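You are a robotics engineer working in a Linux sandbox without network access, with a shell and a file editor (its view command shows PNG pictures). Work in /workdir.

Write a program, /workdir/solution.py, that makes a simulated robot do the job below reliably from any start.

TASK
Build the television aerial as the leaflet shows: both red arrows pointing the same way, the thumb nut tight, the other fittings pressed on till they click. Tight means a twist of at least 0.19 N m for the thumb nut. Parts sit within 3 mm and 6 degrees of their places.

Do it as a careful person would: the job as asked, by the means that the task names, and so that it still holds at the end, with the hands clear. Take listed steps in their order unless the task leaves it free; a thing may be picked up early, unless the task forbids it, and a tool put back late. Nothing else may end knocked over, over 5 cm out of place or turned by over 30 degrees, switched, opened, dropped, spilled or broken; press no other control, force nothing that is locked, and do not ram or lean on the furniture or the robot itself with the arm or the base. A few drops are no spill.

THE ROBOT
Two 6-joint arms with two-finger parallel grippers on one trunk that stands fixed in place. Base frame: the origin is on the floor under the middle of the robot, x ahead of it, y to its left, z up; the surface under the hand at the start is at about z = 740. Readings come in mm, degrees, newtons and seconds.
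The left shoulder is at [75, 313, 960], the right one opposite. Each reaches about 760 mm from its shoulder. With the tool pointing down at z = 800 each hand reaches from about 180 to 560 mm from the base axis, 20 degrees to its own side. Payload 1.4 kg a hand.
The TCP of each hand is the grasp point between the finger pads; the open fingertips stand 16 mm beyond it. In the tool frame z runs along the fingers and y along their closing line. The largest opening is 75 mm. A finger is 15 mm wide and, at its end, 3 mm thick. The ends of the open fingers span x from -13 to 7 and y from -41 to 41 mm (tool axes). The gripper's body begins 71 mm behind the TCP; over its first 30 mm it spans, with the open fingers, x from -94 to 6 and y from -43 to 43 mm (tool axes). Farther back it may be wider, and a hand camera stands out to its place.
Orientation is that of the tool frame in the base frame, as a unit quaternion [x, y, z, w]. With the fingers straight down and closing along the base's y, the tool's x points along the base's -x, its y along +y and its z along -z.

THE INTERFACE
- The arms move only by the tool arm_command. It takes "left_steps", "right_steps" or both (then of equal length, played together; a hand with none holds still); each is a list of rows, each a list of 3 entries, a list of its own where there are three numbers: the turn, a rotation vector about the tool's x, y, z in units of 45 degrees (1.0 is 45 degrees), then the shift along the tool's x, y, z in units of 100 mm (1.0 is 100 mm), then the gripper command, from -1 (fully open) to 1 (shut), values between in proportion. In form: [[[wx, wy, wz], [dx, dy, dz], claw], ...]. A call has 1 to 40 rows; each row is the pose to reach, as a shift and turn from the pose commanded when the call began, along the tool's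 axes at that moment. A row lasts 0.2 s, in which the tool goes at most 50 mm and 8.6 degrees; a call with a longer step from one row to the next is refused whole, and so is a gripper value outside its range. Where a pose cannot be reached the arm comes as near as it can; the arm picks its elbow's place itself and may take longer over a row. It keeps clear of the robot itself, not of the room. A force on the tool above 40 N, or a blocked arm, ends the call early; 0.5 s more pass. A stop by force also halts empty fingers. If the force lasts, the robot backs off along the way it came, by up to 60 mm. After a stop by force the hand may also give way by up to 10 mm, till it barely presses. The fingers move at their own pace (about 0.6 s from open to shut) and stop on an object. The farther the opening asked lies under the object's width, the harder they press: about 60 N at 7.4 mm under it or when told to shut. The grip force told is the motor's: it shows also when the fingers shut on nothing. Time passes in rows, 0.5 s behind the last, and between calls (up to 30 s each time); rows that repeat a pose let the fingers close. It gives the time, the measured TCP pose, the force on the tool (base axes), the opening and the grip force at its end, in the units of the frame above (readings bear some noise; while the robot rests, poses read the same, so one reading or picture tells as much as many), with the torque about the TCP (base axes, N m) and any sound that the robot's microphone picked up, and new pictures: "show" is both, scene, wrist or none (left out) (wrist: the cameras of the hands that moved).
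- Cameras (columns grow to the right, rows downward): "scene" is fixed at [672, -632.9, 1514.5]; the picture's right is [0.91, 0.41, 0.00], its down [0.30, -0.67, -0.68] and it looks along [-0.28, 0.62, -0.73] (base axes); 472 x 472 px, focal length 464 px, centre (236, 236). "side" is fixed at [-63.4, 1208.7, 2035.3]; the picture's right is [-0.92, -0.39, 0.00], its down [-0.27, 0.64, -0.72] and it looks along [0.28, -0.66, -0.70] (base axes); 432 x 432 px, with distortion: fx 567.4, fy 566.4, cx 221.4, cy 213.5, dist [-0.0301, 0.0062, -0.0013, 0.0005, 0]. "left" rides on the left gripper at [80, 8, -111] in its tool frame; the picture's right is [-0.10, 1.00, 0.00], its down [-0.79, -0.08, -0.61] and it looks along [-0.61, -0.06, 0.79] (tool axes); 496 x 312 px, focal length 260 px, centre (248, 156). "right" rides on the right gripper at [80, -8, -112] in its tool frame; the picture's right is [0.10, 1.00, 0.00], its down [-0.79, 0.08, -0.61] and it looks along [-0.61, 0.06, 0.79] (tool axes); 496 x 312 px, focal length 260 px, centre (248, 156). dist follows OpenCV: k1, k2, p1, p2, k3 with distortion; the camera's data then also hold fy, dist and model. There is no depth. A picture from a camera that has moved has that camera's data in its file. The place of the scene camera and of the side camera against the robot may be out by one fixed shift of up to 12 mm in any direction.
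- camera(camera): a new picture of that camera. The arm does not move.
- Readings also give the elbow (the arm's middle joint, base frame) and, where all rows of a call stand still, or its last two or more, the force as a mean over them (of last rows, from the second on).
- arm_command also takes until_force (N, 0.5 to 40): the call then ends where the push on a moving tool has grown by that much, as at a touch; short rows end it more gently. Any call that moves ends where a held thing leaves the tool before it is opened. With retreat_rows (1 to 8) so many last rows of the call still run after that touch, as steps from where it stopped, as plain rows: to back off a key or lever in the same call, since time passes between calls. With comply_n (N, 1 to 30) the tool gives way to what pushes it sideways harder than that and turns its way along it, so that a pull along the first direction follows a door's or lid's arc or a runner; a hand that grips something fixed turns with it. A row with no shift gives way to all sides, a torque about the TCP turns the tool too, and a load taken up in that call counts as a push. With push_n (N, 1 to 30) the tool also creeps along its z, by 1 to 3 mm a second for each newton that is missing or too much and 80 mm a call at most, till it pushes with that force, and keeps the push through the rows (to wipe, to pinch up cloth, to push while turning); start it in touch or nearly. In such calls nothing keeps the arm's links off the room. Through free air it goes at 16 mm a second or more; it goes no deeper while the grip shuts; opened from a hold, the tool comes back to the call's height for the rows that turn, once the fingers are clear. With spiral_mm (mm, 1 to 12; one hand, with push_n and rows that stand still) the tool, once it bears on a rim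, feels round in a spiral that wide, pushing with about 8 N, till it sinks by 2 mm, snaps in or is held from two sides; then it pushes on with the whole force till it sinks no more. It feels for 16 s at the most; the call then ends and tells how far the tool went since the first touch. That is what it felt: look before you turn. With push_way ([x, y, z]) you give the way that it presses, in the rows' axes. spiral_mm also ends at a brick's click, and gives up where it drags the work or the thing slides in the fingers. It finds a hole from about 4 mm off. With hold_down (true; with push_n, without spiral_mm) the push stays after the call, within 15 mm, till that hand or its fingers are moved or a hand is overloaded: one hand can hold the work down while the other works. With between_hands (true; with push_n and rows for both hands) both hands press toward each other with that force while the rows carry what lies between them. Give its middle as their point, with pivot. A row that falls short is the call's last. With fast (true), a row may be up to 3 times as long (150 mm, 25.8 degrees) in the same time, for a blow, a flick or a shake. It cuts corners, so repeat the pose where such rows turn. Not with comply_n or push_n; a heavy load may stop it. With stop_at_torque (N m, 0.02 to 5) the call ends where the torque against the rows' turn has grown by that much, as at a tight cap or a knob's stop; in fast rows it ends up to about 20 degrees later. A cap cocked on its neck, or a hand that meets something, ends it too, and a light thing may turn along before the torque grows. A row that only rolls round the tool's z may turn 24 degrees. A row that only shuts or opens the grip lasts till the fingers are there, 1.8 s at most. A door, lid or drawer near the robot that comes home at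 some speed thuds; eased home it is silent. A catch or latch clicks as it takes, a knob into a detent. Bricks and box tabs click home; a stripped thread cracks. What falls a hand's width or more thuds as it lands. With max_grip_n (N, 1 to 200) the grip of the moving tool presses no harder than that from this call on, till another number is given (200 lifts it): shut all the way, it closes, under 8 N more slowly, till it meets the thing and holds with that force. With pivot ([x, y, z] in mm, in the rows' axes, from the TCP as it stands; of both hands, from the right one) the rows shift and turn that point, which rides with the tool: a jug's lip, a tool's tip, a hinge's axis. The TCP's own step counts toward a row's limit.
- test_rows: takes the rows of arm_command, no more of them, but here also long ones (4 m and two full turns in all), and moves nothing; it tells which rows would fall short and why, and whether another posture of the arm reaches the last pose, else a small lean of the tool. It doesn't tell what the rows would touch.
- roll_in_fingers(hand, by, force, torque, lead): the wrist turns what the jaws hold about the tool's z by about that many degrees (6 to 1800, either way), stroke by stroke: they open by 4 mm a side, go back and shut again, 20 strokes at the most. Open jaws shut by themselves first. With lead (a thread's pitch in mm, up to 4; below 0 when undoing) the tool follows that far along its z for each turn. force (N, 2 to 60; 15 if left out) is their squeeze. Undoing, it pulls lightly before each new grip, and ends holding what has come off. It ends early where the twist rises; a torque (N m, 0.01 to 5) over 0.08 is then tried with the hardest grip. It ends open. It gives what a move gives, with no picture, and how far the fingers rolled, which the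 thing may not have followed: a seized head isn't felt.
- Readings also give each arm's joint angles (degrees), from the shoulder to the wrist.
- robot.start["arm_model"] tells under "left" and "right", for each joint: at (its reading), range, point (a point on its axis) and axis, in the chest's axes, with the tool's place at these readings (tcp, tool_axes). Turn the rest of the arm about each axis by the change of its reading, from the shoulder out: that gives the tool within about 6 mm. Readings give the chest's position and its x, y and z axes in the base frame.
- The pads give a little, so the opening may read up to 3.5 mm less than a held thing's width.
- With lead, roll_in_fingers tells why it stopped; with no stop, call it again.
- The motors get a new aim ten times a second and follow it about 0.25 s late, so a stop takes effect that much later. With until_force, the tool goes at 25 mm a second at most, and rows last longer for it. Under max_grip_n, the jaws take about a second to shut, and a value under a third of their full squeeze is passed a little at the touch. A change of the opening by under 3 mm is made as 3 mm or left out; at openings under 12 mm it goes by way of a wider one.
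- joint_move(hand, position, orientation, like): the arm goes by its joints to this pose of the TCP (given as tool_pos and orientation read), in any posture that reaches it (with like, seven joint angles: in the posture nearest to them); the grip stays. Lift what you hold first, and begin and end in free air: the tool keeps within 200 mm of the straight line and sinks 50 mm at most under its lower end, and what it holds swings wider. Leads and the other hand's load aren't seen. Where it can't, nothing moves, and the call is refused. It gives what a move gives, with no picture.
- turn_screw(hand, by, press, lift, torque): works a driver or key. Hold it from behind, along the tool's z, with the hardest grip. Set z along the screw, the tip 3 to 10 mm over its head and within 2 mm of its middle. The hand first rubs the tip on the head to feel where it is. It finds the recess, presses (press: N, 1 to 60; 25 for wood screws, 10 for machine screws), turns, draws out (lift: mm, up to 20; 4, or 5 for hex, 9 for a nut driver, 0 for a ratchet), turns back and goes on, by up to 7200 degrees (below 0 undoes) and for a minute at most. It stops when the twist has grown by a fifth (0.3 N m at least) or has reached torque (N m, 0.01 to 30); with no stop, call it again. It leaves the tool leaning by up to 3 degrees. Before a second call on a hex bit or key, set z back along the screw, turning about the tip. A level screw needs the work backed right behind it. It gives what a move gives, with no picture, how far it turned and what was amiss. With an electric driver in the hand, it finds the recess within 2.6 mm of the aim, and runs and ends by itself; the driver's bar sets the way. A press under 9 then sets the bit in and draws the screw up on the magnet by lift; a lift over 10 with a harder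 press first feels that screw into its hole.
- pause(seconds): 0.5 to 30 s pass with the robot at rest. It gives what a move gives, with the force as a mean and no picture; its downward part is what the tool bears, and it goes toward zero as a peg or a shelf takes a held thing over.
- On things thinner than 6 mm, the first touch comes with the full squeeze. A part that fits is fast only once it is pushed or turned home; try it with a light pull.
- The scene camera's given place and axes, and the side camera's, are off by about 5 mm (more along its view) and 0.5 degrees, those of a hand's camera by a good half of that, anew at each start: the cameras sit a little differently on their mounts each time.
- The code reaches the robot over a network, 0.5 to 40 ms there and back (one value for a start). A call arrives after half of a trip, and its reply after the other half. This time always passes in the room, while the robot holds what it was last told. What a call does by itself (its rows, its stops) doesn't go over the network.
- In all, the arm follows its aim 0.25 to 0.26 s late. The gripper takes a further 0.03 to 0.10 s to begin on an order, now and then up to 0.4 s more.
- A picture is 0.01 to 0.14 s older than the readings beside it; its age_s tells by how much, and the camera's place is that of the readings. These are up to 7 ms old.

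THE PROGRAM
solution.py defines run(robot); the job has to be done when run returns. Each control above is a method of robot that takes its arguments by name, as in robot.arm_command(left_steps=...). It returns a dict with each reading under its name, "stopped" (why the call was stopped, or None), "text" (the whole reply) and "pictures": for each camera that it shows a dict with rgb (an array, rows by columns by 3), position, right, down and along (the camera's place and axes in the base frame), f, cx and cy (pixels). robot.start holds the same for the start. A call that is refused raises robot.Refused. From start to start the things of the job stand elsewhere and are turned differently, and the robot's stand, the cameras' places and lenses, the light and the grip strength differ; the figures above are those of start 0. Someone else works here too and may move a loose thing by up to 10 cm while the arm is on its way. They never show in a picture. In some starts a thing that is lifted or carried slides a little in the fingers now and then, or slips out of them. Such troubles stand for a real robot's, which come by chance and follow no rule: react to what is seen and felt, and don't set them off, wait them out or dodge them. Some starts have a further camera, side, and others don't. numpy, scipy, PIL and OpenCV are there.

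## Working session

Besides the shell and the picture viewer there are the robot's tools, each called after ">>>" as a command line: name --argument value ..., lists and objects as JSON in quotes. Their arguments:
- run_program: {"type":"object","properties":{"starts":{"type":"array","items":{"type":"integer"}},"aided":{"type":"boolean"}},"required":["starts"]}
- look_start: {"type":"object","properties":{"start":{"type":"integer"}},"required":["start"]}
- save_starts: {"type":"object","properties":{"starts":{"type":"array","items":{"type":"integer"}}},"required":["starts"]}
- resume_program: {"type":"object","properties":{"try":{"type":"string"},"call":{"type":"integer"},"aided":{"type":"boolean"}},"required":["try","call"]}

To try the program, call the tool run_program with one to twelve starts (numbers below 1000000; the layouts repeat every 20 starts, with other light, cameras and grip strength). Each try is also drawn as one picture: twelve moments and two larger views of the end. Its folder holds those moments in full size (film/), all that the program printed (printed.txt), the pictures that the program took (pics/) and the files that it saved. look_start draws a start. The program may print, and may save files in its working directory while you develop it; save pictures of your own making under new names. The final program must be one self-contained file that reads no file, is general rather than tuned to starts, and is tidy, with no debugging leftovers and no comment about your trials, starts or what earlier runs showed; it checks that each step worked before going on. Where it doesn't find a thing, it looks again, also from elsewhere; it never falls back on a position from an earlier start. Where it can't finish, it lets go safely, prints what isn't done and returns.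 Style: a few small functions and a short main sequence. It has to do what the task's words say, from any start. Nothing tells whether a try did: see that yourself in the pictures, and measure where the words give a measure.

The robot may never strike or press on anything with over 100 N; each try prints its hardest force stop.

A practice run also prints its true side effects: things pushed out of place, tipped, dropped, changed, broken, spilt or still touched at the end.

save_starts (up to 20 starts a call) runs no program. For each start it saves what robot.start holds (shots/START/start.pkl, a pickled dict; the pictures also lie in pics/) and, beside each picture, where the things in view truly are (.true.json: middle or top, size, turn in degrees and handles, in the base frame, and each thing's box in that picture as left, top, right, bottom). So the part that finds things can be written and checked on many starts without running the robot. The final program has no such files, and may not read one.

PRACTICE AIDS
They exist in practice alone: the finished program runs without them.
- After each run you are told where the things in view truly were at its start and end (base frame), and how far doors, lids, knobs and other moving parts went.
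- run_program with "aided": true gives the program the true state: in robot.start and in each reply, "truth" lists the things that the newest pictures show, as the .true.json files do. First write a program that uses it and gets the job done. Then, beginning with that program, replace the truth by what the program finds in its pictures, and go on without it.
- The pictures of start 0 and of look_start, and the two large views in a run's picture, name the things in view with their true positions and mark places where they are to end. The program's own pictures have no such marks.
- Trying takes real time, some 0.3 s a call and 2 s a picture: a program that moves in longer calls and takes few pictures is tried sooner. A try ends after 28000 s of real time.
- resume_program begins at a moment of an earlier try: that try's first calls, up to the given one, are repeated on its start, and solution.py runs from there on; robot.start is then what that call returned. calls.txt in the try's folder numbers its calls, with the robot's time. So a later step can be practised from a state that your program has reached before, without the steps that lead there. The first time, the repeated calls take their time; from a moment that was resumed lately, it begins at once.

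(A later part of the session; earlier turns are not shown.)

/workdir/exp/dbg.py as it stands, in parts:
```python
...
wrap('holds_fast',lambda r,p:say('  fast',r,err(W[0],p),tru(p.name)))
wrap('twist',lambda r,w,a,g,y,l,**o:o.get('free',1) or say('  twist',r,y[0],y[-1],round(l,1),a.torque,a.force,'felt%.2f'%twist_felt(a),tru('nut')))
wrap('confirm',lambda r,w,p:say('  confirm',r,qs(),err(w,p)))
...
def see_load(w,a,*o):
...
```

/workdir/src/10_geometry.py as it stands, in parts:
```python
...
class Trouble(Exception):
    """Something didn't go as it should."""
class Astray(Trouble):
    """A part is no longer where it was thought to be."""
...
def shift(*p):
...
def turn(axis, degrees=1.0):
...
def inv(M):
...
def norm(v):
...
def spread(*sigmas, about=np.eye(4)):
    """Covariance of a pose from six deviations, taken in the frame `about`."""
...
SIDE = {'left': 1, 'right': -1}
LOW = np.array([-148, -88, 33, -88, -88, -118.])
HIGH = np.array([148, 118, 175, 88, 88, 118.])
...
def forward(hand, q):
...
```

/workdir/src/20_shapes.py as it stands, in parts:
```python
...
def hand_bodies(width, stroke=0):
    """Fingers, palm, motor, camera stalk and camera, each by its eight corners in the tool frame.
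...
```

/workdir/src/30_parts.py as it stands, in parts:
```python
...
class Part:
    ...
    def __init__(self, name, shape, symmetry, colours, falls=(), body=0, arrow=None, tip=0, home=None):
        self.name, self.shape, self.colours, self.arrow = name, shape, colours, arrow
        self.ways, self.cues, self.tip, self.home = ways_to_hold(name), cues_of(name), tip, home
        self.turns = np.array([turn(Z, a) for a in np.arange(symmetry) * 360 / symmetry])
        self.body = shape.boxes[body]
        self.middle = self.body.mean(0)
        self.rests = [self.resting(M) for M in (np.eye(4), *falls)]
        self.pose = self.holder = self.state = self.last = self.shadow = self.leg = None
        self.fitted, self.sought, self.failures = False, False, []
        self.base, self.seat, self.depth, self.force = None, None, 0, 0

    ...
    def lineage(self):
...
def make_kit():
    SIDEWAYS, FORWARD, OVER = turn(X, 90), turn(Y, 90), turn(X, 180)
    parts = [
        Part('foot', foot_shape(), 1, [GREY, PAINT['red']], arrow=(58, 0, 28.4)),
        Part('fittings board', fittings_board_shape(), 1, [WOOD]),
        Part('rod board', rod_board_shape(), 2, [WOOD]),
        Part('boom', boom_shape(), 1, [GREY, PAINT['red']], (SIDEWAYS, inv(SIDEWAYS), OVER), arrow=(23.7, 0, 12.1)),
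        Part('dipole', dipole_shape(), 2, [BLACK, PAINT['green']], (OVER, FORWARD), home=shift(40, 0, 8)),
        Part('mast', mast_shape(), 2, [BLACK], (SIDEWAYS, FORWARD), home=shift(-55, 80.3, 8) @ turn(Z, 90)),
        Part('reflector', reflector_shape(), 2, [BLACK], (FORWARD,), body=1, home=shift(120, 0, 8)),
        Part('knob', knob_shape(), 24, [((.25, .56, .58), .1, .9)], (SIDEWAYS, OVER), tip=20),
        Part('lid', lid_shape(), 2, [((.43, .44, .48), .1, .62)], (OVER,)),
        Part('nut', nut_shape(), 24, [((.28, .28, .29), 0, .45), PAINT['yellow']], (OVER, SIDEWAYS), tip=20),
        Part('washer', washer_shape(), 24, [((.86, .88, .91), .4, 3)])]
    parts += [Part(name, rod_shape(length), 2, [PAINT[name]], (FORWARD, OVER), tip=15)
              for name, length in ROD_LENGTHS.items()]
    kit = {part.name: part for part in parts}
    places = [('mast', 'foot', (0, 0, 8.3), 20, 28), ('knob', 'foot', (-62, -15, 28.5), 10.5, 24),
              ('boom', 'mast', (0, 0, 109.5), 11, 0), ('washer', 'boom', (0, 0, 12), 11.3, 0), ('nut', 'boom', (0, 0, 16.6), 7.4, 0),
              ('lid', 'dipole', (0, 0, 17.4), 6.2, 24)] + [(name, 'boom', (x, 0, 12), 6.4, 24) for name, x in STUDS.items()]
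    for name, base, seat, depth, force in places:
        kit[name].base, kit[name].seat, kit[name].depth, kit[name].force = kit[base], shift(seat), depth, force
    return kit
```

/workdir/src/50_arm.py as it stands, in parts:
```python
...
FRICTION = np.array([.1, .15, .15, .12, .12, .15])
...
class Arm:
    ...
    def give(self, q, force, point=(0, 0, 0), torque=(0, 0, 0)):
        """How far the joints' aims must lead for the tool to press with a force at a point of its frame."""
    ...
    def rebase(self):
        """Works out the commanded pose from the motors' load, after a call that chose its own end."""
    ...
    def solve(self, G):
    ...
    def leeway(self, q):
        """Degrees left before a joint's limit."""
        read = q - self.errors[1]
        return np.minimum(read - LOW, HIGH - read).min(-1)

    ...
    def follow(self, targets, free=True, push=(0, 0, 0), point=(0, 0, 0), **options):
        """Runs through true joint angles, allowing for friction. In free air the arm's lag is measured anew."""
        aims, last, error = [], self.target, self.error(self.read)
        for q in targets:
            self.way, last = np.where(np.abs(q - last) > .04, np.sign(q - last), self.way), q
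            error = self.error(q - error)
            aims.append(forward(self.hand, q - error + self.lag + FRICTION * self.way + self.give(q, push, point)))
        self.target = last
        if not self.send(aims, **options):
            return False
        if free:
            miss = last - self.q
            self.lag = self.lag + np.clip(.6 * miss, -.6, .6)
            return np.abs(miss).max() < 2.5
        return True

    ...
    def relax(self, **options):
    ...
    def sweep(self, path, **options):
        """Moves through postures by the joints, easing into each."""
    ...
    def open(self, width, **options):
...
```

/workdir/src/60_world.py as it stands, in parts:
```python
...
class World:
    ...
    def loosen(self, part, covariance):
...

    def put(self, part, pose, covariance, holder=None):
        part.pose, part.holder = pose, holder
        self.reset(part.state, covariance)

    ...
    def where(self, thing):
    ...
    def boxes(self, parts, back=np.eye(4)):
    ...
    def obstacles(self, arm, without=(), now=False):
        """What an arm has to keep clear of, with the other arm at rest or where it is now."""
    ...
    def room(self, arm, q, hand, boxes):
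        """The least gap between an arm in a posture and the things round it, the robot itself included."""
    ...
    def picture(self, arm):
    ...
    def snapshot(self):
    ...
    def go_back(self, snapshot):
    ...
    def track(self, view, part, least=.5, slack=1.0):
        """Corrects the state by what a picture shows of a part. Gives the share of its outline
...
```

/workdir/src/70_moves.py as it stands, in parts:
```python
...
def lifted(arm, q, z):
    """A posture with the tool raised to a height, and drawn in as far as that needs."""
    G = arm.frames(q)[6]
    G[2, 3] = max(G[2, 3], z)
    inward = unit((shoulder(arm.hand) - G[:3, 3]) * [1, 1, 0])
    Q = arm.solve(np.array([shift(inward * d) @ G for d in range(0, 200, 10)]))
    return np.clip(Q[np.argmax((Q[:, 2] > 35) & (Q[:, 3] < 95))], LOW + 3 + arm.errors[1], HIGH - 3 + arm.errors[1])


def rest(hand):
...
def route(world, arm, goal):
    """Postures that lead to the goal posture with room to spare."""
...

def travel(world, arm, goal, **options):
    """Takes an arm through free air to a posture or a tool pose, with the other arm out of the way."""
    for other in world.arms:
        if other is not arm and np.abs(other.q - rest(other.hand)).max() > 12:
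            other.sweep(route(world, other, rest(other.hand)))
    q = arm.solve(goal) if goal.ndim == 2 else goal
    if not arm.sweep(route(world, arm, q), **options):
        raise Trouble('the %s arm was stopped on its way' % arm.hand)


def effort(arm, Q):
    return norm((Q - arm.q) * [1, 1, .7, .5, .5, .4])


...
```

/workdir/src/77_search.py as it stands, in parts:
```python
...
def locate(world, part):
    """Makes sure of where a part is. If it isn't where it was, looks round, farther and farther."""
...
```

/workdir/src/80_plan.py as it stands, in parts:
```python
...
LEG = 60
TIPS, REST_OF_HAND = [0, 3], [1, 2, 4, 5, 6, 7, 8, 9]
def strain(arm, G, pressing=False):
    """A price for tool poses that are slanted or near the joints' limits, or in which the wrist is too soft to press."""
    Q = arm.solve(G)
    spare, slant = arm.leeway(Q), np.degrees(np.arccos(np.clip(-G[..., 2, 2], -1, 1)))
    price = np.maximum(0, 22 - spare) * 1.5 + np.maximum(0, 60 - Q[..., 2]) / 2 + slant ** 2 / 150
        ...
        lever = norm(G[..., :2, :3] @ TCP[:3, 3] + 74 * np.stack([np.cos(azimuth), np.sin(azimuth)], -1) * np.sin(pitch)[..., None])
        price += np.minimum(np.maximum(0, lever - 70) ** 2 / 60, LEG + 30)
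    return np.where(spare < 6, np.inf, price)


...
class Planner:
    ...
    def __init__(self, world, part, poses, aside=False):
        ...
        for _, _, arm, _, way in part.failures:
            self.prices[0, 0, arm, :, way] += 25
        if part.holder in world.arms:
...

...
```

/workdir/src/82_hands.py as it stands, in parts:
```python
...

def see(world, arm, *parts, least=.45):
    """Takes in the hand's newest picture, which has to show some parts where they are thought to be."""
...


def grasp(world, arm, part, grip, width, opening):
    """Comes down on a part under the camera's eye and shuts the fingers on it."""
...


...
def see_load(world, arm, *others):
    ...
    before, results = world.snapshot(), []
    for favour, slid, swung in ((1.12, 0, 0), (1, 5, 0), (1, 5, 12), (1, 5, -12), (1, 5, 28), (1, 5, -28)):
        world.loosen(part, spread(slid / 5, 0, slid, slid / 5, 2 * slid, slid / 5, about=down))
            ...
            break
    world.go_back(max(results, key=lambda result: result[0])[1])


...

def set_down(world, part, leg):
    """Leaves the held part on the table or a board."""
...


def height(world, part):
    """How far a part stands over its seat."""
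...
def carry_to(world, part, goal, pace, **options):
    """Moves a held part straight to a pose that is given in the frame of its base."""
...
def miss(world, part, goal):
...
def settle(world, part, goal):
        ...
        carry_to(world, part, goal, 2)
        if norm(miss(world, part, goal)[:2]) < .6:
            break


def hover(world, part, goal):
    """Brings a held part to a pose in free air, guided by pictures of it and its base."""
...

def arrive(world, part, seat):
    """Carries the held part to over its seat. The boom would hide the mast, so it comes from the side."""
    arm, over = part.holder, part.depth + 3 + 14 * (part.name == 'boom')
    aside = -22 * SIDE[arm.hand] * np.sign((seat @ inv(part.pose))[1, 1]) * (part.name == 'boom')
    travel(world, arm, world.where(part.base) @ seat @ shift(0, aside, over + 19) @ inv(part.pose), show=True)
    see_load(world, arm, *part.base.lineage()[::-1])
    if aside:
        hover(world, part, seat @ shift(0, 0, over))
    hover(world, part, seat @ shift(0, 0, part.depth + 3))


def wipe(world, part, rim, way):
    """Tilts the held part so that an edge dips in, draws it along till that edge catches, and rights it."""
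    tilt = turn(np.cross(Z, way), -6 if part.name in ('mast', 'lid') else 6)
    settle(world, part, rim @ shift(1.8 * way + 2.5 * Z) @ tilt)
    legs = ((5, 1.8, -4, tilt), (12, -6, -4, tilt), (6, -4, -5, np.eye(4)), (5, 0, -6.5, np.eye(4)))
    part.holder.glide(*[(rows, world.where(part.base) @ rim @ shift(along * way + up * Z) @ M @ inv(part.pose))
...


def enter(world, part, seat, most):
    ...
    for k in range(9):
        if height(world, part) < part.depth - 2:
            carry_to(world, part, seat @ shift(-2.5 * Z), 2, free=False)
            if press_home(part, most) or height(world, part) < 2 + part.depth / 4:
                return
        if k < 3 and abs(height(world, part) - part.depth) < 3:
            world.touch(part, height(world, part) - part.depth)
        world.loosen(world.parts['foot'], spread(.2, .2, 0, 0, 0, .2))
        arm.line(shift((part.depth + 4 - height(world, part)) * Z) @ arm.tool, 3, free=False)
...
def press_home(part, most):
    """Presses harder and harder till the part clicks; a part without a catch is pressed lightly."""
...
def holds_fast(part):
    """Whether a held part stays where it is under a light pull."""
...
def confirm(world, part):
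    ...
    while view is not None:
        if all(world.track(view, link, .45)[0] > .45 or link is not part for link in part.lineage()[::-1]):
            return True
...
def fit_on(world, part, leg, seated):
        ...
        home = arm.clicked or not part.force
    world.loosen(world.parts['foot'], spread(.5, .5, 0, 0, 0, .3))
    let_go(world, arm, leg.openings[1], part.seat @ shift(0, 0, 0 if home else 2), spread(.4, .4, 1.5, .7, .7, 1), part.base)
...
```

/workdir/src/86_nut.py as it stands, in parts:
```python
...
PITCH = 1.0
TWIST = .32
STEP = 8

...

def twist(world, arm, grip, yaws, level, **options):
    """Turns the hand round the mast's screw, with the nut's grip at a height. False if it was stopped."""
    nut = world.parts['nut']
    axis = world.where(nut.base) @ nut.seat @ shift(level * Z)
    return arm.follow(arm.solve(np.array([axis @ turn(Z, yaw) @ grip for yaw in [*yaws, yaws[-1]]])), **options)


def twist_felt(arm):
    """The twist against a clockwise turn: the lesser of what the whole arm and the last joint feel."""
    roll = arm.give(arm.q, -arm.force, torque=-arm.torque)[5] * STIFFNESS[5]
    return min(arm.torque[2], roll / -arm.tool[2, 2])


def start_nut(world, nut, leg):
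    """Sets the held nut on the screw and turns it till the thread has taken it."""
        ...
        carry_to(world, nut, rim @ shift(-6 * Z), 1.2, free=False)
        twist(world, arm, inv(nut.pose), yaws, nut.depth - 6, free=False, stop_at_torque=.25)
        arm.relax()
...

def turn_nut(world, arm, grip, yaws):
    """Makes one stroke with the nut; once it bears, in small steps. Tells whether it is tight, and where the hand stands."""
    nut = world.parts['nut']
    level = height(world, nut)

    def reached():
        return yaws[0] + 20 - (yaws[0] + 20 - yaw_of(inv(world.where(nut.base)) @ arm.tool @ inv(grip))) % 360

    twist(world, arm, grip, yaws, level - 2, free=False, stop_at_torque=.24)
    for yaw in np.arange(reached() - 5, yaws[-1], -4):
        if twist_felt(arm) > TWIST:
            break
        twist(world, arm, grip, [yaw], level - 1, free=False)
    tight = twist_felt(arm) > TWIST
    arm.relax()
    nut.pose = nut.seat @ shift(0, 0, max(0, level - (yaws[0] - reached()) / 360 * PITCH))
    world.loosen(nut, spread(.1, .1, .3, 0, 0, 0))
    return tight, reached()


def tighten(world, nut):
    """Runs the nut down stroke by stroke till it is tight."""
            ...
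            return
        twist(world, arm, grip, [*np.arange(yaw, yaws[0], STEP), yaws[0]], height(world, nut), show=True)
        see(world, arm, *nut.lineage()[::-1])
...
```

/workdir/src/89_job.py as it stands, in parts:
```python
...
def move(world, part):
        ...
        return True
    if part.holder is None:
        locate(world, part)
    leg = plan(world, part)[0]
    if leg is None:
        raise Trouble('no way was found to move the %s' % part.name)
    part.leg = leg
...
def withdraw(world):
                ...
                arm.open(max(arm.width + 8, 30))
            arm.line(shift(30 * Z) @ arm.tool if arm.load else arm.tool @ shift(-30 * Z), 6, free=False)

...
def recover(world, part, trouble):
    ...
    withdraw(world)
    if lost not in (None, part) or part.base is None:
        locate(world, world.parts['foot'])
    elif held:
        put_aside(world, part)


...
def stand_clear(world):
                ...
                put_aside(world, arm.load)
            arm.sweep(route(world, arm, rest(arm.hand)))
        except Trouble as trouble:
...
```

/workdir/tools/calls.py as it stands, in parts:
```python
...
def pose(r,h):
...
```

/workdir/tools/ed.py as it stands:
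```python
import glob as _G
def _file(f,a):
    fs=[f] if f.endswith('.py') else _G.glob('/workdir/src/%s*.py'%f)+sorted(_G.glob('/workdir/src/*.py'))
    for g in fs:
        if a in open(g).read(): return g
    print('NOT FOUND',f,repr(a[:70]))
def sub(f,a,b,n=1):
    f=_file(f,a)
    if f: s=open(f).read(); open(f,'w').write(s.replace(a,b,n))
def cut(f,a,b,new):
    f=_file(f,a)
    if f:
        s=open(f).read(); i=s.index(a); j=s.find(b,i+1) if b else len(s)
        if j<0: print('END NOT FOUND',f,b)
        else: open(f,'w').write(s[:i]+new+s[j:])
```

View /workdir/v/a.png

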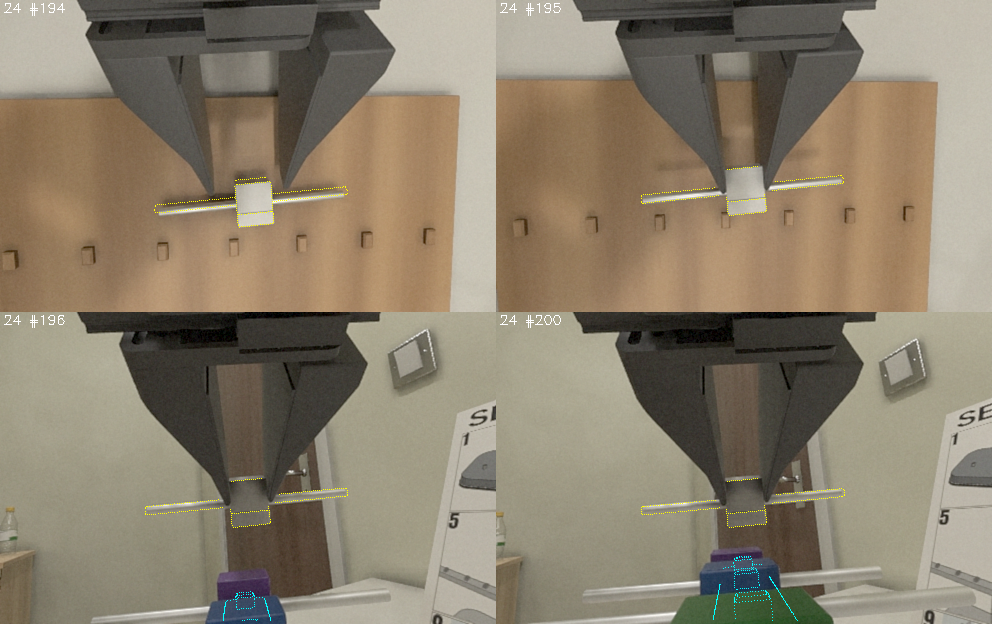

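```bash
cd /workdir; cat > /tmp/e.py <<'EOF'
exec(open('/workdir/tools/ed.py').read())
# 1 reach
sub('50',"aims.append(forward(self.hand, q - error + self.lag + FRICTION * self.way + self.give(q, push, point)))",
 "aim = q - error + self.lag + FRICTION * self.way + self.give(q, push, point)\n            aims.append(forward(self.hand, np.clip(aim, LOW, HIGH)))")
sub('50',"read = q - self.errors[1]\n","read = q - self.errors[1]\n")
sub('70',"return np.clip(Q[np.argmax((Q[:, 2] > 35) & (Q[:, 3] < 95))], LOW + 3 + arm.errors[1], HIGH - 3 + arm.errors[1])",
 "return np.clip(Q[np.argmax((Q[:, 2] > 40) & (Q[:, 3] < 88))], LOW + 5 + arm.errors[1], HIGH - 5 + arm.errors[1])")
cut('70',"def travel(","def effort(",'''def go(world, arm, q, **options):
    """Takes an arm through free air to a posture."""
    for _ in range(3):
        if arm.sweep(route(world, arm, q), **options):
            return
        arm.rebase()
        if norm(arm.force) > 10:
            break
    raise Trouble('the %s arm was stopped on its way' % arm.hand)


def travel(world, arm, goal, **options):
    """Takes an arm to a posture or a tool pose, with the other arm out of the way."""
    for other in world.arms:
        if other is not arm and np.abs(other.q - rest(other.hand)).max() > 12:
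            go(world, other, rest(other.hand))
    go(world, arm, arm.solve(goal) if goal.ndim == 2 else goal, **options)


''')
sub('89',"arm.sweep(route(world, arm, rest(arm.hand)))","go(world, arm, rest(arm.hand))")
cut('82',"def arrive(","def wipe(",'''def arrive(world, part, seat):
    """Carries the held part to over its seat. The boom would hide the mast, so it comes from the side."""
    arm, over = part.holder, part.depth + 3 + 14 * (part.name == 'boom')
    aside = -22 * SIDE[arm.hand] * np.sign((seat @ inv(part.pose))[1, 1]) * (part.name == 'boom')
    check_room(world, part, world.where(part.base) @ seat)
    stations = arm.solve(np.array([world.where(part.base) @ seat @ shift(0, k * aside, over + up) @ inv(part.pose)
                                   for up in (19, 6) for k in (1, -1.35)]))
    travel(world, arm, stations[np.minimum(arm.leeway(stations), 5).argmax()], show=True)
    see_load(world, arm, *part.base.lineage()[::-1])
    if aside:
        hover(world, part, seat @ shift(0, 0, over))
    hover(world, part, seat @ shift(0, 0, part.depth + 3))
    check_room(world, part, world.where(part.base) @ seat)


''')
sub('82',"def set_down(",'''def check_room(world, part, pose):
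    """Makes sure that the hand, as it now holds a part, can bring it to a pose."""
    arm = part.holder
    q, hand = arm.solve(pose @ inv(part.pose)), hand_bodies(arm.width)[REST_OF_HAND]
    if arm.leeway(q) < 0 or world.room(arm, q, hand, world.obstacles(arm)) < -1.5:
        raise Trouble('the %s has shifted too far in the fingers' % part.name)


def set_down(''')
sub('82',"""        if norm(miss(world, part, goal)[:2]) < .6:
            break
""","""        if norm(miss(world, part, goal)[:2]) < .6:
            break
    if norm(miss(world, part, goal)[:3]) > 7:
        raise Trouble('something is in the way of the %s' % part.name)
""")
sub('80',"self.prices[0, 0, arm, :, way] += 25","self.prices[0, :, arm, :, way] += 25")
sub('80',"np.minimum(np.maximum(0, lever - 70) ** 2 / 60, LEG + 30)","np.minimum(np.maximum(0, lever - 70) ** 2 / 60, 3 * LEG)")
# 2 nut
cut('86',"def twist(","def start_nut(",'''def twist(world, arm, grip, yaws, level, **options):
    """Turns the hand round the mast's screw, with the nut's grip at a height."""
    nut = world.parts['nut']
    axis = world.where(nut.base) @ nut.seat @ shift(level * Z)
    arm.follow(arm.solve(np.array([axis @ turn(Z, yaw) @ grip for yaw in [*yaws, yaws[-1]]])), **options)


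def turning(start, end):
    return np.linspace(start, end, int(abs(end - start) / (STEP + .1)) + 2)[1:]


''')
sub('86',"free=False, stop_at_torque=.25)","free=False)")
cut('86',"def turn_nut(","def tighten(",'''def turn_nut(world, arm, grip, yaws):
    """Makes one stroke with the nut, in ever smaller steps as it comes down and bears.
    Tells whether it is tight, and where the hand stands."""
    nut = world.parts['nut']
    level, yaw, felt, proof = height(world, nut), yaws[0], 0, 0
    while yaw > yaws[-1] and proof < PROOF:
        last, yaw = yaw, max(yaws[-1], yaw - (4 if felt > TWIST / 2 else max(14, (level - 1) * 360 / PITCH)))
        level -= (last - yaw) / 360 * PITCH
        twist(world, arm, grip, turning(last, yaw), level - 1.5, free=False)
        felt = arm.torque[2]
        proof += max(0, felt - TWIST)
    arm.relax()
    nut.pose = nut.seat @ shift(0, 0, max(0, level))
    world.loosen(nut, spread(.1, .1, .2, 0, 0, 0))
    world.loosen(nut.base, spread(.2, .2, 0, .2, .2, 1.5))
    world.loosen(world.parts['foot'], spread(.3, .3, 0, 0, 0, 4 if felt > TWIST else .2))
    return proof >= PROOF, yaw


''')
sub('86',"TWIST = .32\n","TWIST = .26\nPROOF = .2\n")
sub('86',"[*np.arange(yaw, yaws[0], STEP), yaws[0]]","turning(yaw, yaws[0])")
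# 3 play
sub('89',"""    if part.holder is None:
        locate(world, part)
""","""    if part.holder is None:
        locate(world, part)
    if part.base.holder:
        world.loosen(part.base.lineage()[-3] if len(part.base.lineage()) > 2 else part.base, spread(.2, .2, .1, .2, .2, .7))
""")
EOF
python /tmp/e.py; grep -n "lineage()\[-3\]" src/*.py
```

```text
src/89_job.py:15:        world.loosen(part.base.lineage()[-3] if len(part.base.lineage()) > 2 else part.base, spread(.2, .2, .1, .2, .2, .7))
```

```bash
cd /workdir; cat > /tmp/e.py <<'EOF'
exec(open('/workdir/tools/ed.py').read())
sub('89',"""    if part.base.holder:
        world.loosen(part.base.lineage()[-3] if len(part.base.lineage()) > 2 else part.base, spread(.2, .2, .1, .2, .2, .7))
""","")
sub('60',"    def put(self, part",'''    def jostle(self, slid, turned):
        """After a touch the foot may have slid and turned, and the boom may have swung in its play."""
        self.loosen(self.parts['foot'], spread(slid, slid, 0, 0, 0, turned))
        if self.parts['boom'].fitted:
            self.loosen(self.parts['boom'], spread(.2, .2, .05, .2, .2, .6 if self.parts['nut'].fitted else 1.5))

    def put(self, part''')
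sub('86',"""    world.loosen(nut.base, spread(.2, .2, 0, .2, .2, 1.5))
    world.loosen(world.parts['foot'], spread(.3, .3, 0, 0, 0, 4 if felt > TWIST else .2))
""","""    world.jostle(.3, 4 if felt > TWIST else .2)
""")
sub('86',"""        arm.relax()
        if holds_fast(nut):""","""        arm.relax()
        world.jostle(.2, .2)
        if holds_fast(nut):""")
sub('82',"world.loosen(world.parts['foot'], spread(.2, .2, 0, 0, 0, .2))","world.jostle(.2, .2)")
sub('82',"world.loosen(world.parts['foot'], spread(.5, .5, 0, 0, 0, .3))","world.jostle(.5, .3)")
# 4 dark parts
sub('30',"        self.body = shape.boxes[body]\n","        self.plain = .6 if name in ('dipole', 'reflector') else 1\n        self.body = shape.boxes[body]\n")
cut('82',"def see(world","def grasp(",'''def shows(world, view, part):
    """Takes in what a picture shows of a part; None if it is out of sight. Few edges show on a dark part."""
    quality, n = world.track(view, part, .45 * part.plain)
    return (quality > .45 * part.plain or world.track(view, part, .55 * part.plain, 3)[0] > .55 * part.plain) if n else None


def see(world, arm, *parts):
    """Takes in the hand's newest picture, which has to show some parts where they are thought to be."""
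    view = picture(world, arm)
    for part in parts:
        if shows(world, view, part) is False:
            raise Astray(part)
    return view


''')
sub('82',"return (quality > .45 * part.plain or world.track(view, part, .55 * part.plain, 3)[0] > .55 * part.plain) if n else None",
 "return bool(quality > .45 * part.plain or world.track(view, part, .55 * part.plain, 3)[0] > .55 * part.plain) if n else None")
cut('82',"    for favour, slid, swung in","    world.go_back(max(",'''    for favour, slid, swung in ((.24, 0, 0), (.16, 5, 0), (0, 5, 12), (0, 5, -12), (0, 5, 28), (0, 5, -28)):
        world.loosen(part, spread(slid / 5, 0, slid, slid / 5, slid * (2 if swung or part.body[:, 0].max() > 50 else .6), slid / 5, about=down))
        part.pose = part.pose @ pad @ turn(Y, swung) @ inv(pad)
        results.append((favour + world.track(view, part, .4 * part.plain)[0] / part.plain, world.snapshot()))
        world.go_back(before)
        if len(results) > 1 and max(result[0] for result in results) > .86:
            break
''')
sub('82',"if all(world.track(view, link, .45)[0] > .45 or link is not part for link in part.lineage()[::-1]):","if [shows(world, view, link) for link in part.lineage()[::-1]][-1]:")
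# 5 lid
sub('30',"('lid', 'dipole', (0, 0, 17.4), 6.2, 24)","('lid', 'dipole', (0, 0, 20.2), 3.4, 24)")
sub('82',"""        if height(world, part) < part.depth - 2:
            carry_to(world, part, seat @ shift(-2.5 * Z), 2, free=False)
            if press_home(part, most) or height(world, part) < 2 + part.depth / 4:
                return
""","""        if height(world, part) < max(part.depth - 2, 4.4):
            carry_to(world, part, seat @ shift(-2.5 * Z), 2, free=False)
            if press_home(part, most) or height(world, part) < min(2 + part.depth / 4, part.depth - 3):
                return
        if height(world, part) > part.depth + 7:
            break
""")
sub('89',"""    if lost not in (None, part) or part.base is None:
""","""    if lost not in (None, part) or part.base is None:
        world.jostle(0, 0)
        if lost and lost.holder:
            world.loosen(lost, spread(.7, .7, .7, 1, 1, 3))
""")
EOF
python /tmp/e.py; sed -i "s/'felt%.2f'%twist_felt(a),//; s/say('  twist',r,y\[0\],y\[-1\]/say('  twist',round(y[0]),round(y[-1])/" exp/dbg.py; grep -n "'twist'" exp/dbg.py; grep -n "\.sweep(\|see(world.*least" src/*.py
```

```text
86:wrap('twist',lambda r,w,a,g,y,l,**o:o.get('free',1) or say('  twist',round(y[0]),round(y[-1]),round(l,1),a.torque,a.force,tru('nut')))
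src/70_moves.py:55:        if arm.sweep(route(world, arm, q), **options):
```

```bash
cd /workdir; ./mk dbg r1; python -m pyflakes solution.py 2>/dev/null | head; cat rp; free -m | head -2
```

```text
#!/bin/bash
# rp pattern starts... : replays
p=$1; shift; export OMP_NUM_THREADS=1 OPENBLAS_NUM_THREADS=1
printf '%s\n' "$@" | xargs -P2 -I{} sh -c "python /workdir/tools/replay.py \$(echo {} | tr @ ' ') > /tmp/rp_{}.txt 2>&1"
for s in "$@"; do echo "== $s"; grep "$p\|END\|Error\|Trouble" /tmp/rp_$s.txt | grep -v '^  File\|^    [a-z~]' | sed 's/  */ /g; s/\[ /[/g' | cut -c1-${W:-150}; done
               total        used        free      shared  buff/cache   available
Mem:            3984         350        3259          13         603        3634
```

>>> run_program --starts '[20,21,22,23,26,27,28]' --aided true

```text
start 20: the program ran to its end; ended at 1321 s after 662 calls; force stops 0; side effects: none; picture: runs/037_start20/film.png
truly, at the start (base frame, mm): aerial foot middle [468.0, -45.0, 759.0], turned -29.0 degrees; aerial boom middle [320.0, 57.0, 749.0], turned -90.0 degrees; thick washer middle [374.0, -211.0, 750.0], turned -1.0 degrees; aerial mast middle [418.0, -199.0, 815.0], turned -92.0 degrees; gain knob middle [351.0, -394.0, 753.0], turned -172.0 degrees; thumb nut middle [415.0, -264.0, 755.0], turned -33.0 degrees; reflector grid middle [589.0, -286.0, 797.0], turned -2.0 degrees; loop dipole middle [509.0, -283.0, 760.0], turned -2.0 degrees; dipole lid middle [389.0, -318.0, 754.0], turned 106.0 degrees; director rod middle [396.0, 374.0, 760.0], turned 2.0 degrees; director rod middle [522.0, 379.0, 760.0], turned 2.0 degrees; director rod middle [354.0, 372.0, 760.0], turned 2.0 degrees; director rod middle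 [477.0, 336.0, 755.0], turned 4.0 degrees; director rod middle [312.0, 370.0, 760.0], turned 2.0 degrees; director rod middle [438.0, 376.0, 760.0], turned 2.0 degrees; director rod middle [595.0, 420.0, 751.0], turned 4.0 degrees
truly, at the end (base frame, mm): aerial foot middle [453.0, 20.0, 759.0], turned 65.0 degrees; aerial boom middle [454.0, 23.0, 867.0], turned 61.0 degrees; thick washer middle [453.0, 20.0, 872.0], turned 26.0 degrees; aerial mast middle [452.0, 20.0, 815.0], turned 64.0 degrees; gain knob middle [440.0, -42.0, 776.0], turned -140.0 degrees; thumb nut middle [452.0, 20.0, 882.0], turned -69.0 degrees; reflector grid middle [366.0, -135.0, 919.0], turned 60.0 degrees; loop dipole middle [391.0, -92.0, 882.0], turned 61.0 degrees; dipole lid middle [390.0, -92.0, 897.0], turned -118.0 degrees; director rod middle [413.0, -51.0, 882.0], turned -119.0 degrees; director rod middle [430.0, -20.0, 882.0], turned -119.0 degrees; director rod middle [475.0, 61.0, 882.0], turned -119.0 degrees; director rod middle [492.0, 91.0, 882.0], turned -119.0 degrees; director rod middle [509.0, 122.0, 882.0], turned -119.0 degrees; director rod middle [526.0, 152.0, 882.0], turned -119.0 degrees; director rod middle [542.0, 183.0, 882.0], turned 62.0 degrees
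Trying again: something is in the way of the mast
Trying again: the mast doesn't go in
Trying again: the lid has slipped out of the fingers
rss 356 MB cpu 163 s wall 941 s

start 21: the program ran to its end; ended at 1350 s after 669 calls; force stops 0; side effects: none; picture: runs/037_start21/film.png
truly, at the start (base frame, mm): aerial foot middle [505.0, 102.0, 759.0], turned 85.0 degrees; aerial boom middle [358.0, 111.0, 749.0], turned -83.0 degrees; thick washer middle [379.0, -173.0, 750.0], turned 90.0 degrees; aerial mast middle [439.0, -143.0, 815.0], turned -90.0 degrees; gain knob middle [369.0, -130.0, 756.0], turned -44.0 degrees; thumb nut middle [379.0, -233.0, 755.0], turned 90.0 degrees; reflector grid middle [614.0, -224.0, 797.0], turned 0.0 degrees; loop dipole middle [534.0, -224.0, 760.0], turned 0.0 degrees; dipole lid middle [449.0, -263.0, 754.0], turned 0.0 degrees; director rod middle [449.0, 437.0, 755.0], turned 180.0 degrees; director rod middle [573.0, 455.0, 760.0], turned 0.0 degrees; director rod middle [405.0, 456.0, 760.0], turned 0.0 degrees; director rod middle [531.0, 455.0, 760.0], turned 0.0 degrees; director rod middle [363.0, 456.0, 760.0], turned 0.0 degrees; director rod middle [489.0, 456.0, 760.0], turned 0.0 degrees; director rod middle [653.0, 455.0, 748.0], turned -50.0 degrees
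truly, at the end (base frame, mm): aerial foot middle [490.0, 20.0, 759.0], turned 78.0 degrees; aerial boom middle [490.0, 22.0, 868.0], turned 79.0 degrees; thick washer middle [489.0, 19.0, 873.0], turned 20.0 degrees; aerial mast middle [490.0, 20.0, 815.0], turned -101.0 degrees; gain knob middle [492.0, -44.0, 776.0], turned -101.0 degrees; thumb nut middle [490.0, 20.0, 882.0], turned -166.0 degrees; reflector grid middle [455.0, -155.0, 919.0], turned 78.0 degrees; loop dipole middle [465.0, -106.0, 882.0], turned -102.0 degrees; dipole lid middle [465.0, -106.0, 897.0], turned 78.0 degrees; director rod middle [474.0, -61.0, 882.0], turned 79.0 degrees; director rod middle [481.0, -26.0, 882.0], turned -101.0 degrees; director rod middle [498.0, 65.0, 882.0], turned -101.0 degrees; director rod middle [505.0, 99.0, 882.0], turned -101.0 degrees; director rod middle [512.0, 133.0, 882.0], turned -101.0 degrees; director rod middle [519.0, 168.0, 882.0], turned -101.0 degrees; director rod middle [525.0, 202.0, 882.0], turned 79.0 degrees
Trying again: the knob isn't home
Trying again: the knob isn't home
Trying again: the white isn't where it was
rss 234 MB cpu 114 s wall 929 s

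start 22: the program ran to its end; ended at 1568 s after 746 calls; force stops 0; side effects: none; picture: runs/037_start22/film.png
truly, at the start (base frame, mm): aerial foot middle [509.0, 52.0, 759.0], turned -76.0 degrees; aerial boom middle [321.0, 117.0, 749.0], turned -91.0 degrees; thick washer middle [336.0, -275.0, 750.0], turned 162.0 degrees; aerial mast middle [385.0, -140.0, 815.0], turned -91.0 degrees; gain knob middle [423.0, -345.0, 748.0], turned -151.0 degrees; thumb nut middle [369.0, -200.0, 755.0], turned -33.0 degrees; reflector grid middle [559.0, -222.0, 797.0], turned -1.0 degrees; loop dipole middle [479.0, -221.0, 760.0], turned -1.0 degrees; dipole lid middle [394.0, -260.0, 754.0], turned -1.0 degrees; director rod middle [401.0, 425.0, 760.0], turned 2.0 degrees; director rod middle [527.0, 428.0, 760.0], turned 2.0 degrees; director rod middle [359.0, 424.0, 760.0], turned 2.0 degrees; director rod middle [480.0, 442.0, 755.0], turned 24.0 degrees; director rod middle [317.0, 422.0, 760.0], turned 2.0 degrees; director rod middle [443.0, 426.0, 760.0], turned 2.0 degrees; director rod middle [574.0, 381.0, 755.0], turned 166.0 degrees
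truly, at the end (base frame, mm): aerial foot middle [456.0, 68.0, 759.0], turned 66.0 degrees; aerial boom middle [457.0, 70.0, 868.0], turned 66.0 degrees; thick washer middle [456.0, 68.0, 873.0], turned -26.0 degrees; aerial mast middle [456.0, 68.0, 815.0], turned 66.0 degrees; gain knob middle [444.0, 5.0, 776.0], turned -129.0 degrees; thumb nut middle [456.0, 68.0, 882.0], turned 43.0 degrees; reflector grid middle [382.0, -95.0, 919.0], turned 65.0 degrees; loop dipole middle [403.0, -49.0, 882.0], turned -115.0 degrees; dipole lid middle [403.0, -49.0, 897.0], turned 65.0 degrees; director rod middle [422.0, -7.0, 882.0], turned -114.0 degrees; director rod middle [437.0, 25.0, 882.0], turned -114.0 degrees; director rod middle [475.0, 109.0, 882.0], turned -114.0 degrees; director rod middle [489.0, 141.0, 882.0], turned -115.0 degrees; director rod middle [504.0, 173.0, 882.0], turned -114.0 degrees; director rod middle [519.0, 205.0, 882.0], turned -115.0 degrees; director rod middle [533.0, 237.0, 882.0], turned 66.0 degrees
Trying again: something is in the way of the washer
Trying again: the right arm was stopped on its way
Trying again: the lid isn't home
Trying again: the green doesn't go in
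Trying again: the green isn't where it was
Trying again: the blue isn't where it was
rss 265 MB cpu 148 s wall 1026 s

start 23: the program ran to its end; ended at 1146 s after 570 calls; force stops 0; side effects: none; picture: runs/037_start23/film.png
truly, at the start (base frame, mm): aerial foot middle [379.0, -1.0, 759.0], turned 125.0 degrees; aerial boom middle [214.0, -3.0, 749.0], turned -93.0 degrees; thick washer middle [220.0, -278.0, 750.0], turned 90.0 degrees; aerial mast middle [280.0, -248.0, 815.0], turned -90.0 degrees; gain knob middle [324.0, -226.0, 756.0], turned 103.0 degrees; thumb nut middle [220.0, -338.0, 755.0], turned 90.0 degrees; reflector grid middle [455.0, -328.0, 797.0], turned 0.0 degrees; loop dipole middle [375.0, -328.0, 760.0], turned 0.0 degrees; dipole lid middle [314.0, -319.0, 754.0], turned 106.0 degrees; director rod middle [297.0, 343.0, 760.0], turned -6.0 degrees; director rod middle [422.0, 330.0, 760.0], turned -6.0 degrees; director rod middle [257.0, 300.0, 755.0], turned 170.0 degrees; director rod middle [380.0, 334.0, 760.0], turned -6.0 degrees; director rod middle [213.0, 352.0, 760.0], turned -6.0 degrees; director rod middle [338.0, 338.0, 760.0], turned -6.0 degrees; director rod middle [464.0, 325.0, 760.0], turned -6.0 degrees
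truly, at the end (base frame, mm): aerial foot middle [360.0, -24.0, 759.0], turned 54.0 degrees; aerial boom middle [362.0, -21.0, 868.0], turned 54.0 degrees; thick washer middle [360.0, -24.0, 873.0], turned -49.0 degrees; aerial mast middle [360.0, -24.0, 815.0], turned 54.0 degrees; gain knob middle [336.0, -83.0, 776.0], turned 38.0 degrees; thumb nut middle [360.0, -24.0, 882.0], turned -87.0 degrees; reflector grid middle [255.0, -167.0, 919.0], turned 54.0 degrees; loop dipole middle [285.0, -127.0, 882.0], turned -126.0 degrees; dipole lid middle [285.0, -127.0, 897.0], turned 53.0 degrees; director rod middle [312.0, -90.0, 882.0], turned -125.0 degrees; director rod middle [333.0, -61.0, 882.0], turned 54.0 degrees; director rod middle [388.0, 13.0, 882.0], turned 54.0 degrees; director rod middle [409.0, 42.0, 882.0], turned -126.0 degrees; director rod middle [429.0, 70.0, 882.0], turned -126.0 degrees; director rod middle [450.0, 98.0, 882.0], turned -126.0 degrees; director rod middle [471.0, 126.0, 882.0], turned -126.0 degrees
Trying again: the fingers have missed the boom
Trying again: the fingers have missed the boom
rss 368 MB cpu 125 s wall 833 s

start 26: the program ran to its end; ended at 970 s after 435 calls; force stops 0; side effects: ae reflector is still touched; picture: runs/037_start26/film.png
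truly, at the start (base frame, mm): aerial foot middle [452.0, 180.0, 759.0], turned 176.0 degrees; aerial boom middle [264.0, 116.0, 749.0], turned -86.0 degrees; thick washer middle [286.0, -168.0, 750.0], turned 89.0 degrees; aerial mast middle [346.0, -139.0, 815.0], turned -91.0 degrees; gain knob middle [340.0, -351.0, 752.0], turned 90.0 degrees; thumb nut middle [284.0, -228.0, 755.0], turned 89.0 degrees; reflector grid middle [520.0, -223.0, 797.0], turned -1.0 degrees; loop dipole middle [440.0, -221.0, 760.0], turned -1.0 degrees; dipole lid middle [376.0, -234.0, 754.0], turned -124.0 degrees; director rod middle [335.0, 429.0, 760.0], turned 1.0 degrees; director rod middle [461.0, 432.0, 760.0], turned 1.0 degrees; director rod middle [293.0, 428.0, 760.0], turned 1.0 degrees; director rod middle [419.0, 431.0, 760.0], turned 1.0 degrees; director rod middle [251.0, 427.0, 760.0], turned 1.0 degrees; director rod middle [377.0, 430.0, 760.0], turned 1.0 degrees; director rod middle [535.0, 502.0, 751.0], turned -27.0 degrees
truly, at the end (base frame, mm): aerial foot middle [406.0, 53.0, 759.0], turned 73.0 degrees; aerial boom middle [406.0, 56.0, 867.0], turned 77.0 degrees; thick washer middle [406.0, 53.0, 872.0], turned 113.0 degrees; aerial mast middle [406.0, 53.0, 815.0], turned 74.0 degrees; gain knob middle [402.0, -11.0, 776.0], turned -93.0 degrees; thumb nut middle [406.0, 53.0, 882.0], turned 105.0 degrees; reflector grid middle [406.0, -380.0, 822.0], turned -165.0 degrees; loop dipole middle [377.0, -72.0, 882.0], turned -103.0 degrees; dipole lid middle [376.0, -233.0, 754.0], turned -124.0 degrees; director rod middle [335.0, 429.0, 760.0], turned 1.0 degrees; director rod middle [461.0, 432.0, 760.0], turned 1.0 degrees; director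 rod middle [293.0, 428.0, 760.0], turned 1.0 degrees; director rod middle [419.0, 431.0, 760.0], turned 1.0 degrees; director rod middle [251.0, 427.0, 760.0], turned 1.0 degrees; director rod middle [377.0, 430.0, 760.0], turned 1.0 degrees; director rod middle [535.0, 502.0, 751.0], turned -27.0 degrees
Trying again: something is in the way of the reflector
Trying again: the reflector has slipped out of the fingers
Trying again: the right arm was stopped on its way
Trying again: the right arm was stopped on its way
Trying again: the right arm was stopped on its way
Trying again: the right arm was stopped on its way
Trying again: the right arm was stopped on its way
Trying again: the right arm was stopped on its way
Trying again: the right arm was stopped on its way
Trying again: the right arm was stopped on its way
Trying again: the right arm was stopped on its way
Trying again: the right arm was stopped on its way
Trouble('the reflector could not be put in place')
rss 417 MB cpu 123 s wall 676 s

start 27: the program ran to its end; ended at 1010 s after 444 calls; force stops 0; side effects: none; picture: runs/037_start27/film.png
truly, at the start (base frame, mm): aerial foot middle [487.0, 31.0, 759.0], turned 67.0 degrees; aerial boom middle [321.0, -43.0, 749.0], turned -89.0 degrees; thick washer middle [345.0, -400.0, 750.0], turned 76.0 degrees; aerial mast middle [380.0, -298.0, 815.0], turned -90.0 degrees; gain knob middle [270.0, -463.0, 752.0], turned 94.0 degrees; thumb nut middle [409.0, -346.0, 755.0], turned -14.0 degrees; reflector grid middle [555.0, -378.0, 797.0], turned 0.0 degrees; loop dipole middle [467.0, -420.0, 760.0], turned 176.0 degrees; dipole lid middle [397.0, -442.0, 754.0], turned 10.0 degrees; director rod middle [394.0, 297.0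, 760.0], turned -8.0 degrees; director rod middle [519.0, 280.0, 760.0], turned -8.0 degrees; director rod middle [362.0, 349.0, 755.0], turned 178.0 degrees; director rod middle [477.0, 286.0, 760.0], turned -8.0 degrees; director rod middle [289.0, 334.0, 753.0], turned 172.0 degrees; director rod middle [435.0, 291.0, 760.0], turned -8.0 degrees; director rod middle [611.0, 360.0, 747.0], turned -141.0 degrees
truly, at the end (base frame, mm): aerial foot middle [432.0, 30.0, 759.0], turned 100.0 degrees; aerial boom middle [432.0, 32.0, 868.0], turned 96.0 degrees; thick washer middle [432.0, 30.0, 873.0], turned -112.0 degrees; aerial mast middle [432.0, 30.0, 815.0], turned -80.0 degrees; gain knob middle [458.0, -29.0, 776.0], turned 83.0 degrees; thumb nut middle [432.0, 30.0, 882.0], turned 31.0 degrees; reflector grid middle [428.0, -212.0, 746.0], turned -125.0 degrees; loop dipole middle [445.0, -98.0, 882.0], turned -84.0 degrees; dipole lid middle [397.0, -442.0, 754.0], turned 10.0 degrees; director rod middle [394.0, 297.0, 760.0], turned -8.0 degrees; director rod middle [519.0, 280.0, 760.0], turned -8.0 degrees; director rod middle [362.0, 349.0, 755.0], turned 178.0 degrees; director rod middle [477.0, 286.0, 760.0], turned -8.0 degrees; director rod middle [289.0, 334.0, 753.0], turned 172.0 degrees; director rod middle [435.0, 291.0, 760.0], turned -8.0 degrees; director rod middle [611.0, 360.0, 747.0], turned -141.0 degrees
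Trying again: the reflector isn't where it was
Trying again: no way was found to move the reflector
Trying again: no way was found to move the reflector
Trying again: no way was found to move the reflector
Trying again: no way was found to move the reflector
Trying again: no way was found to move the reflector
Trying again: no way was found to move the reflector
Trying again: no way was found to move the reflector
Trying again: no way was found to move the reflector
Trying again: no way was found to move the reflector
Trying again: no way was found to move the reflector
Trying again: no way was found to move the reflector
Trouble('the reflector could not be put in place')
rss 432 MB cpu 191 s wall 733 s

start 28: the program ran to its end; ended at 1134 s after 520 calls; force stops 0; side effects: none; picture: runs/037_start28/film.png
truly, at the start (base frame, mm): aerial foot middle [359.0, 86.0, 759.0], turned 57.0 degrees; aerial boom middle [209.0, 40.0, 749.0], turned 87.0 degrees; thick washer middle [276.0, -338.0, 750.0], turned 105.0 degrees; aerial mast middle [280.0, -198.0, 815.0], turned -90.0 degrees; gain knob middle [181.0, -364.0, 752.0], turned -156.0 degrees; thumb nut middle [220.0, -288.0, 755.0], turned 90.0 degrees; reflector grid middle [455.0, -278.0, 797.0], turned 0.0 degrees; loop dipole middle [375.0, -278.0, 760.0], turned 0.0 degrees; dipole lid middle [311.0, -267.0, 754.0], turned -135.0 degrees; director rod middle [273.0, 350.0, 760.0], turned 2.0 degrees; director rod middle [399.0, 355.0, 760.0], turned 2.0 degrees; director rod middle [231.0, 349.0, 760.0], turned 2.0 degrees; director rod middle [357.0, 353.0, 760.0], turned 2.0 degrees; director rod middle [189.0, 347.0, 760.0], turned 2.0 degrees; director rod middle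 [315.0, 352.0, 760.0], turned 2.0 degrees; director rod middle [469.0, 405.0, 751.0], turned 2.0 degrees
truly, at the end (base frame, mm): aerial foot middle [316.0, 51.0, 759.0], turned 91.0 degrees; aerial boom middle [317.0, 54.0, 868.0], turned 90.0 degrees; thick washer middle [317.0, 51.0, 873.0], turned -135.0 degrees; aerial mast middle [316.0, 51.0, 815.0], turned 91.0 degrees; gain knob middle [332.0, -11.0, 776.0], turned 151.0 degrees; thumb nut middle [316.0, 51.0, 882.0], turned 99.0 degrees; reflector grid middle [318.0, -127.0, 919.0], turned -89.0 degrees; loop dipole middle [317.0, -77.0, 882.0], turned -90.0 degrees; dipole lid middle [317.0, -77.0, 897.0], turned -90.0 degrees; director rod middle [317.0, -31.0, 882.0], turned 91.0 degrees; director rod middle [317.0, 5.0, 882.0], turned -89.0 degrees; director rod middle [316.0, 97.0, 882.0], turned -90.0 degrees; director rod middle [316.0, 132.0, 882.0], turned -90.0 degrees; director rod middle [316.0, 167.0, 882.0], turned 91.0 degrees; director rod middle [316.0, 202.0, 882.0], turned 90.0 degrees; director rod middle [315.0, 237.0, 882.0], turned 91.0 degrees
Trying again: the mast isn't where it was
rss 432 MB cpu 125 s wall 811 s
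```

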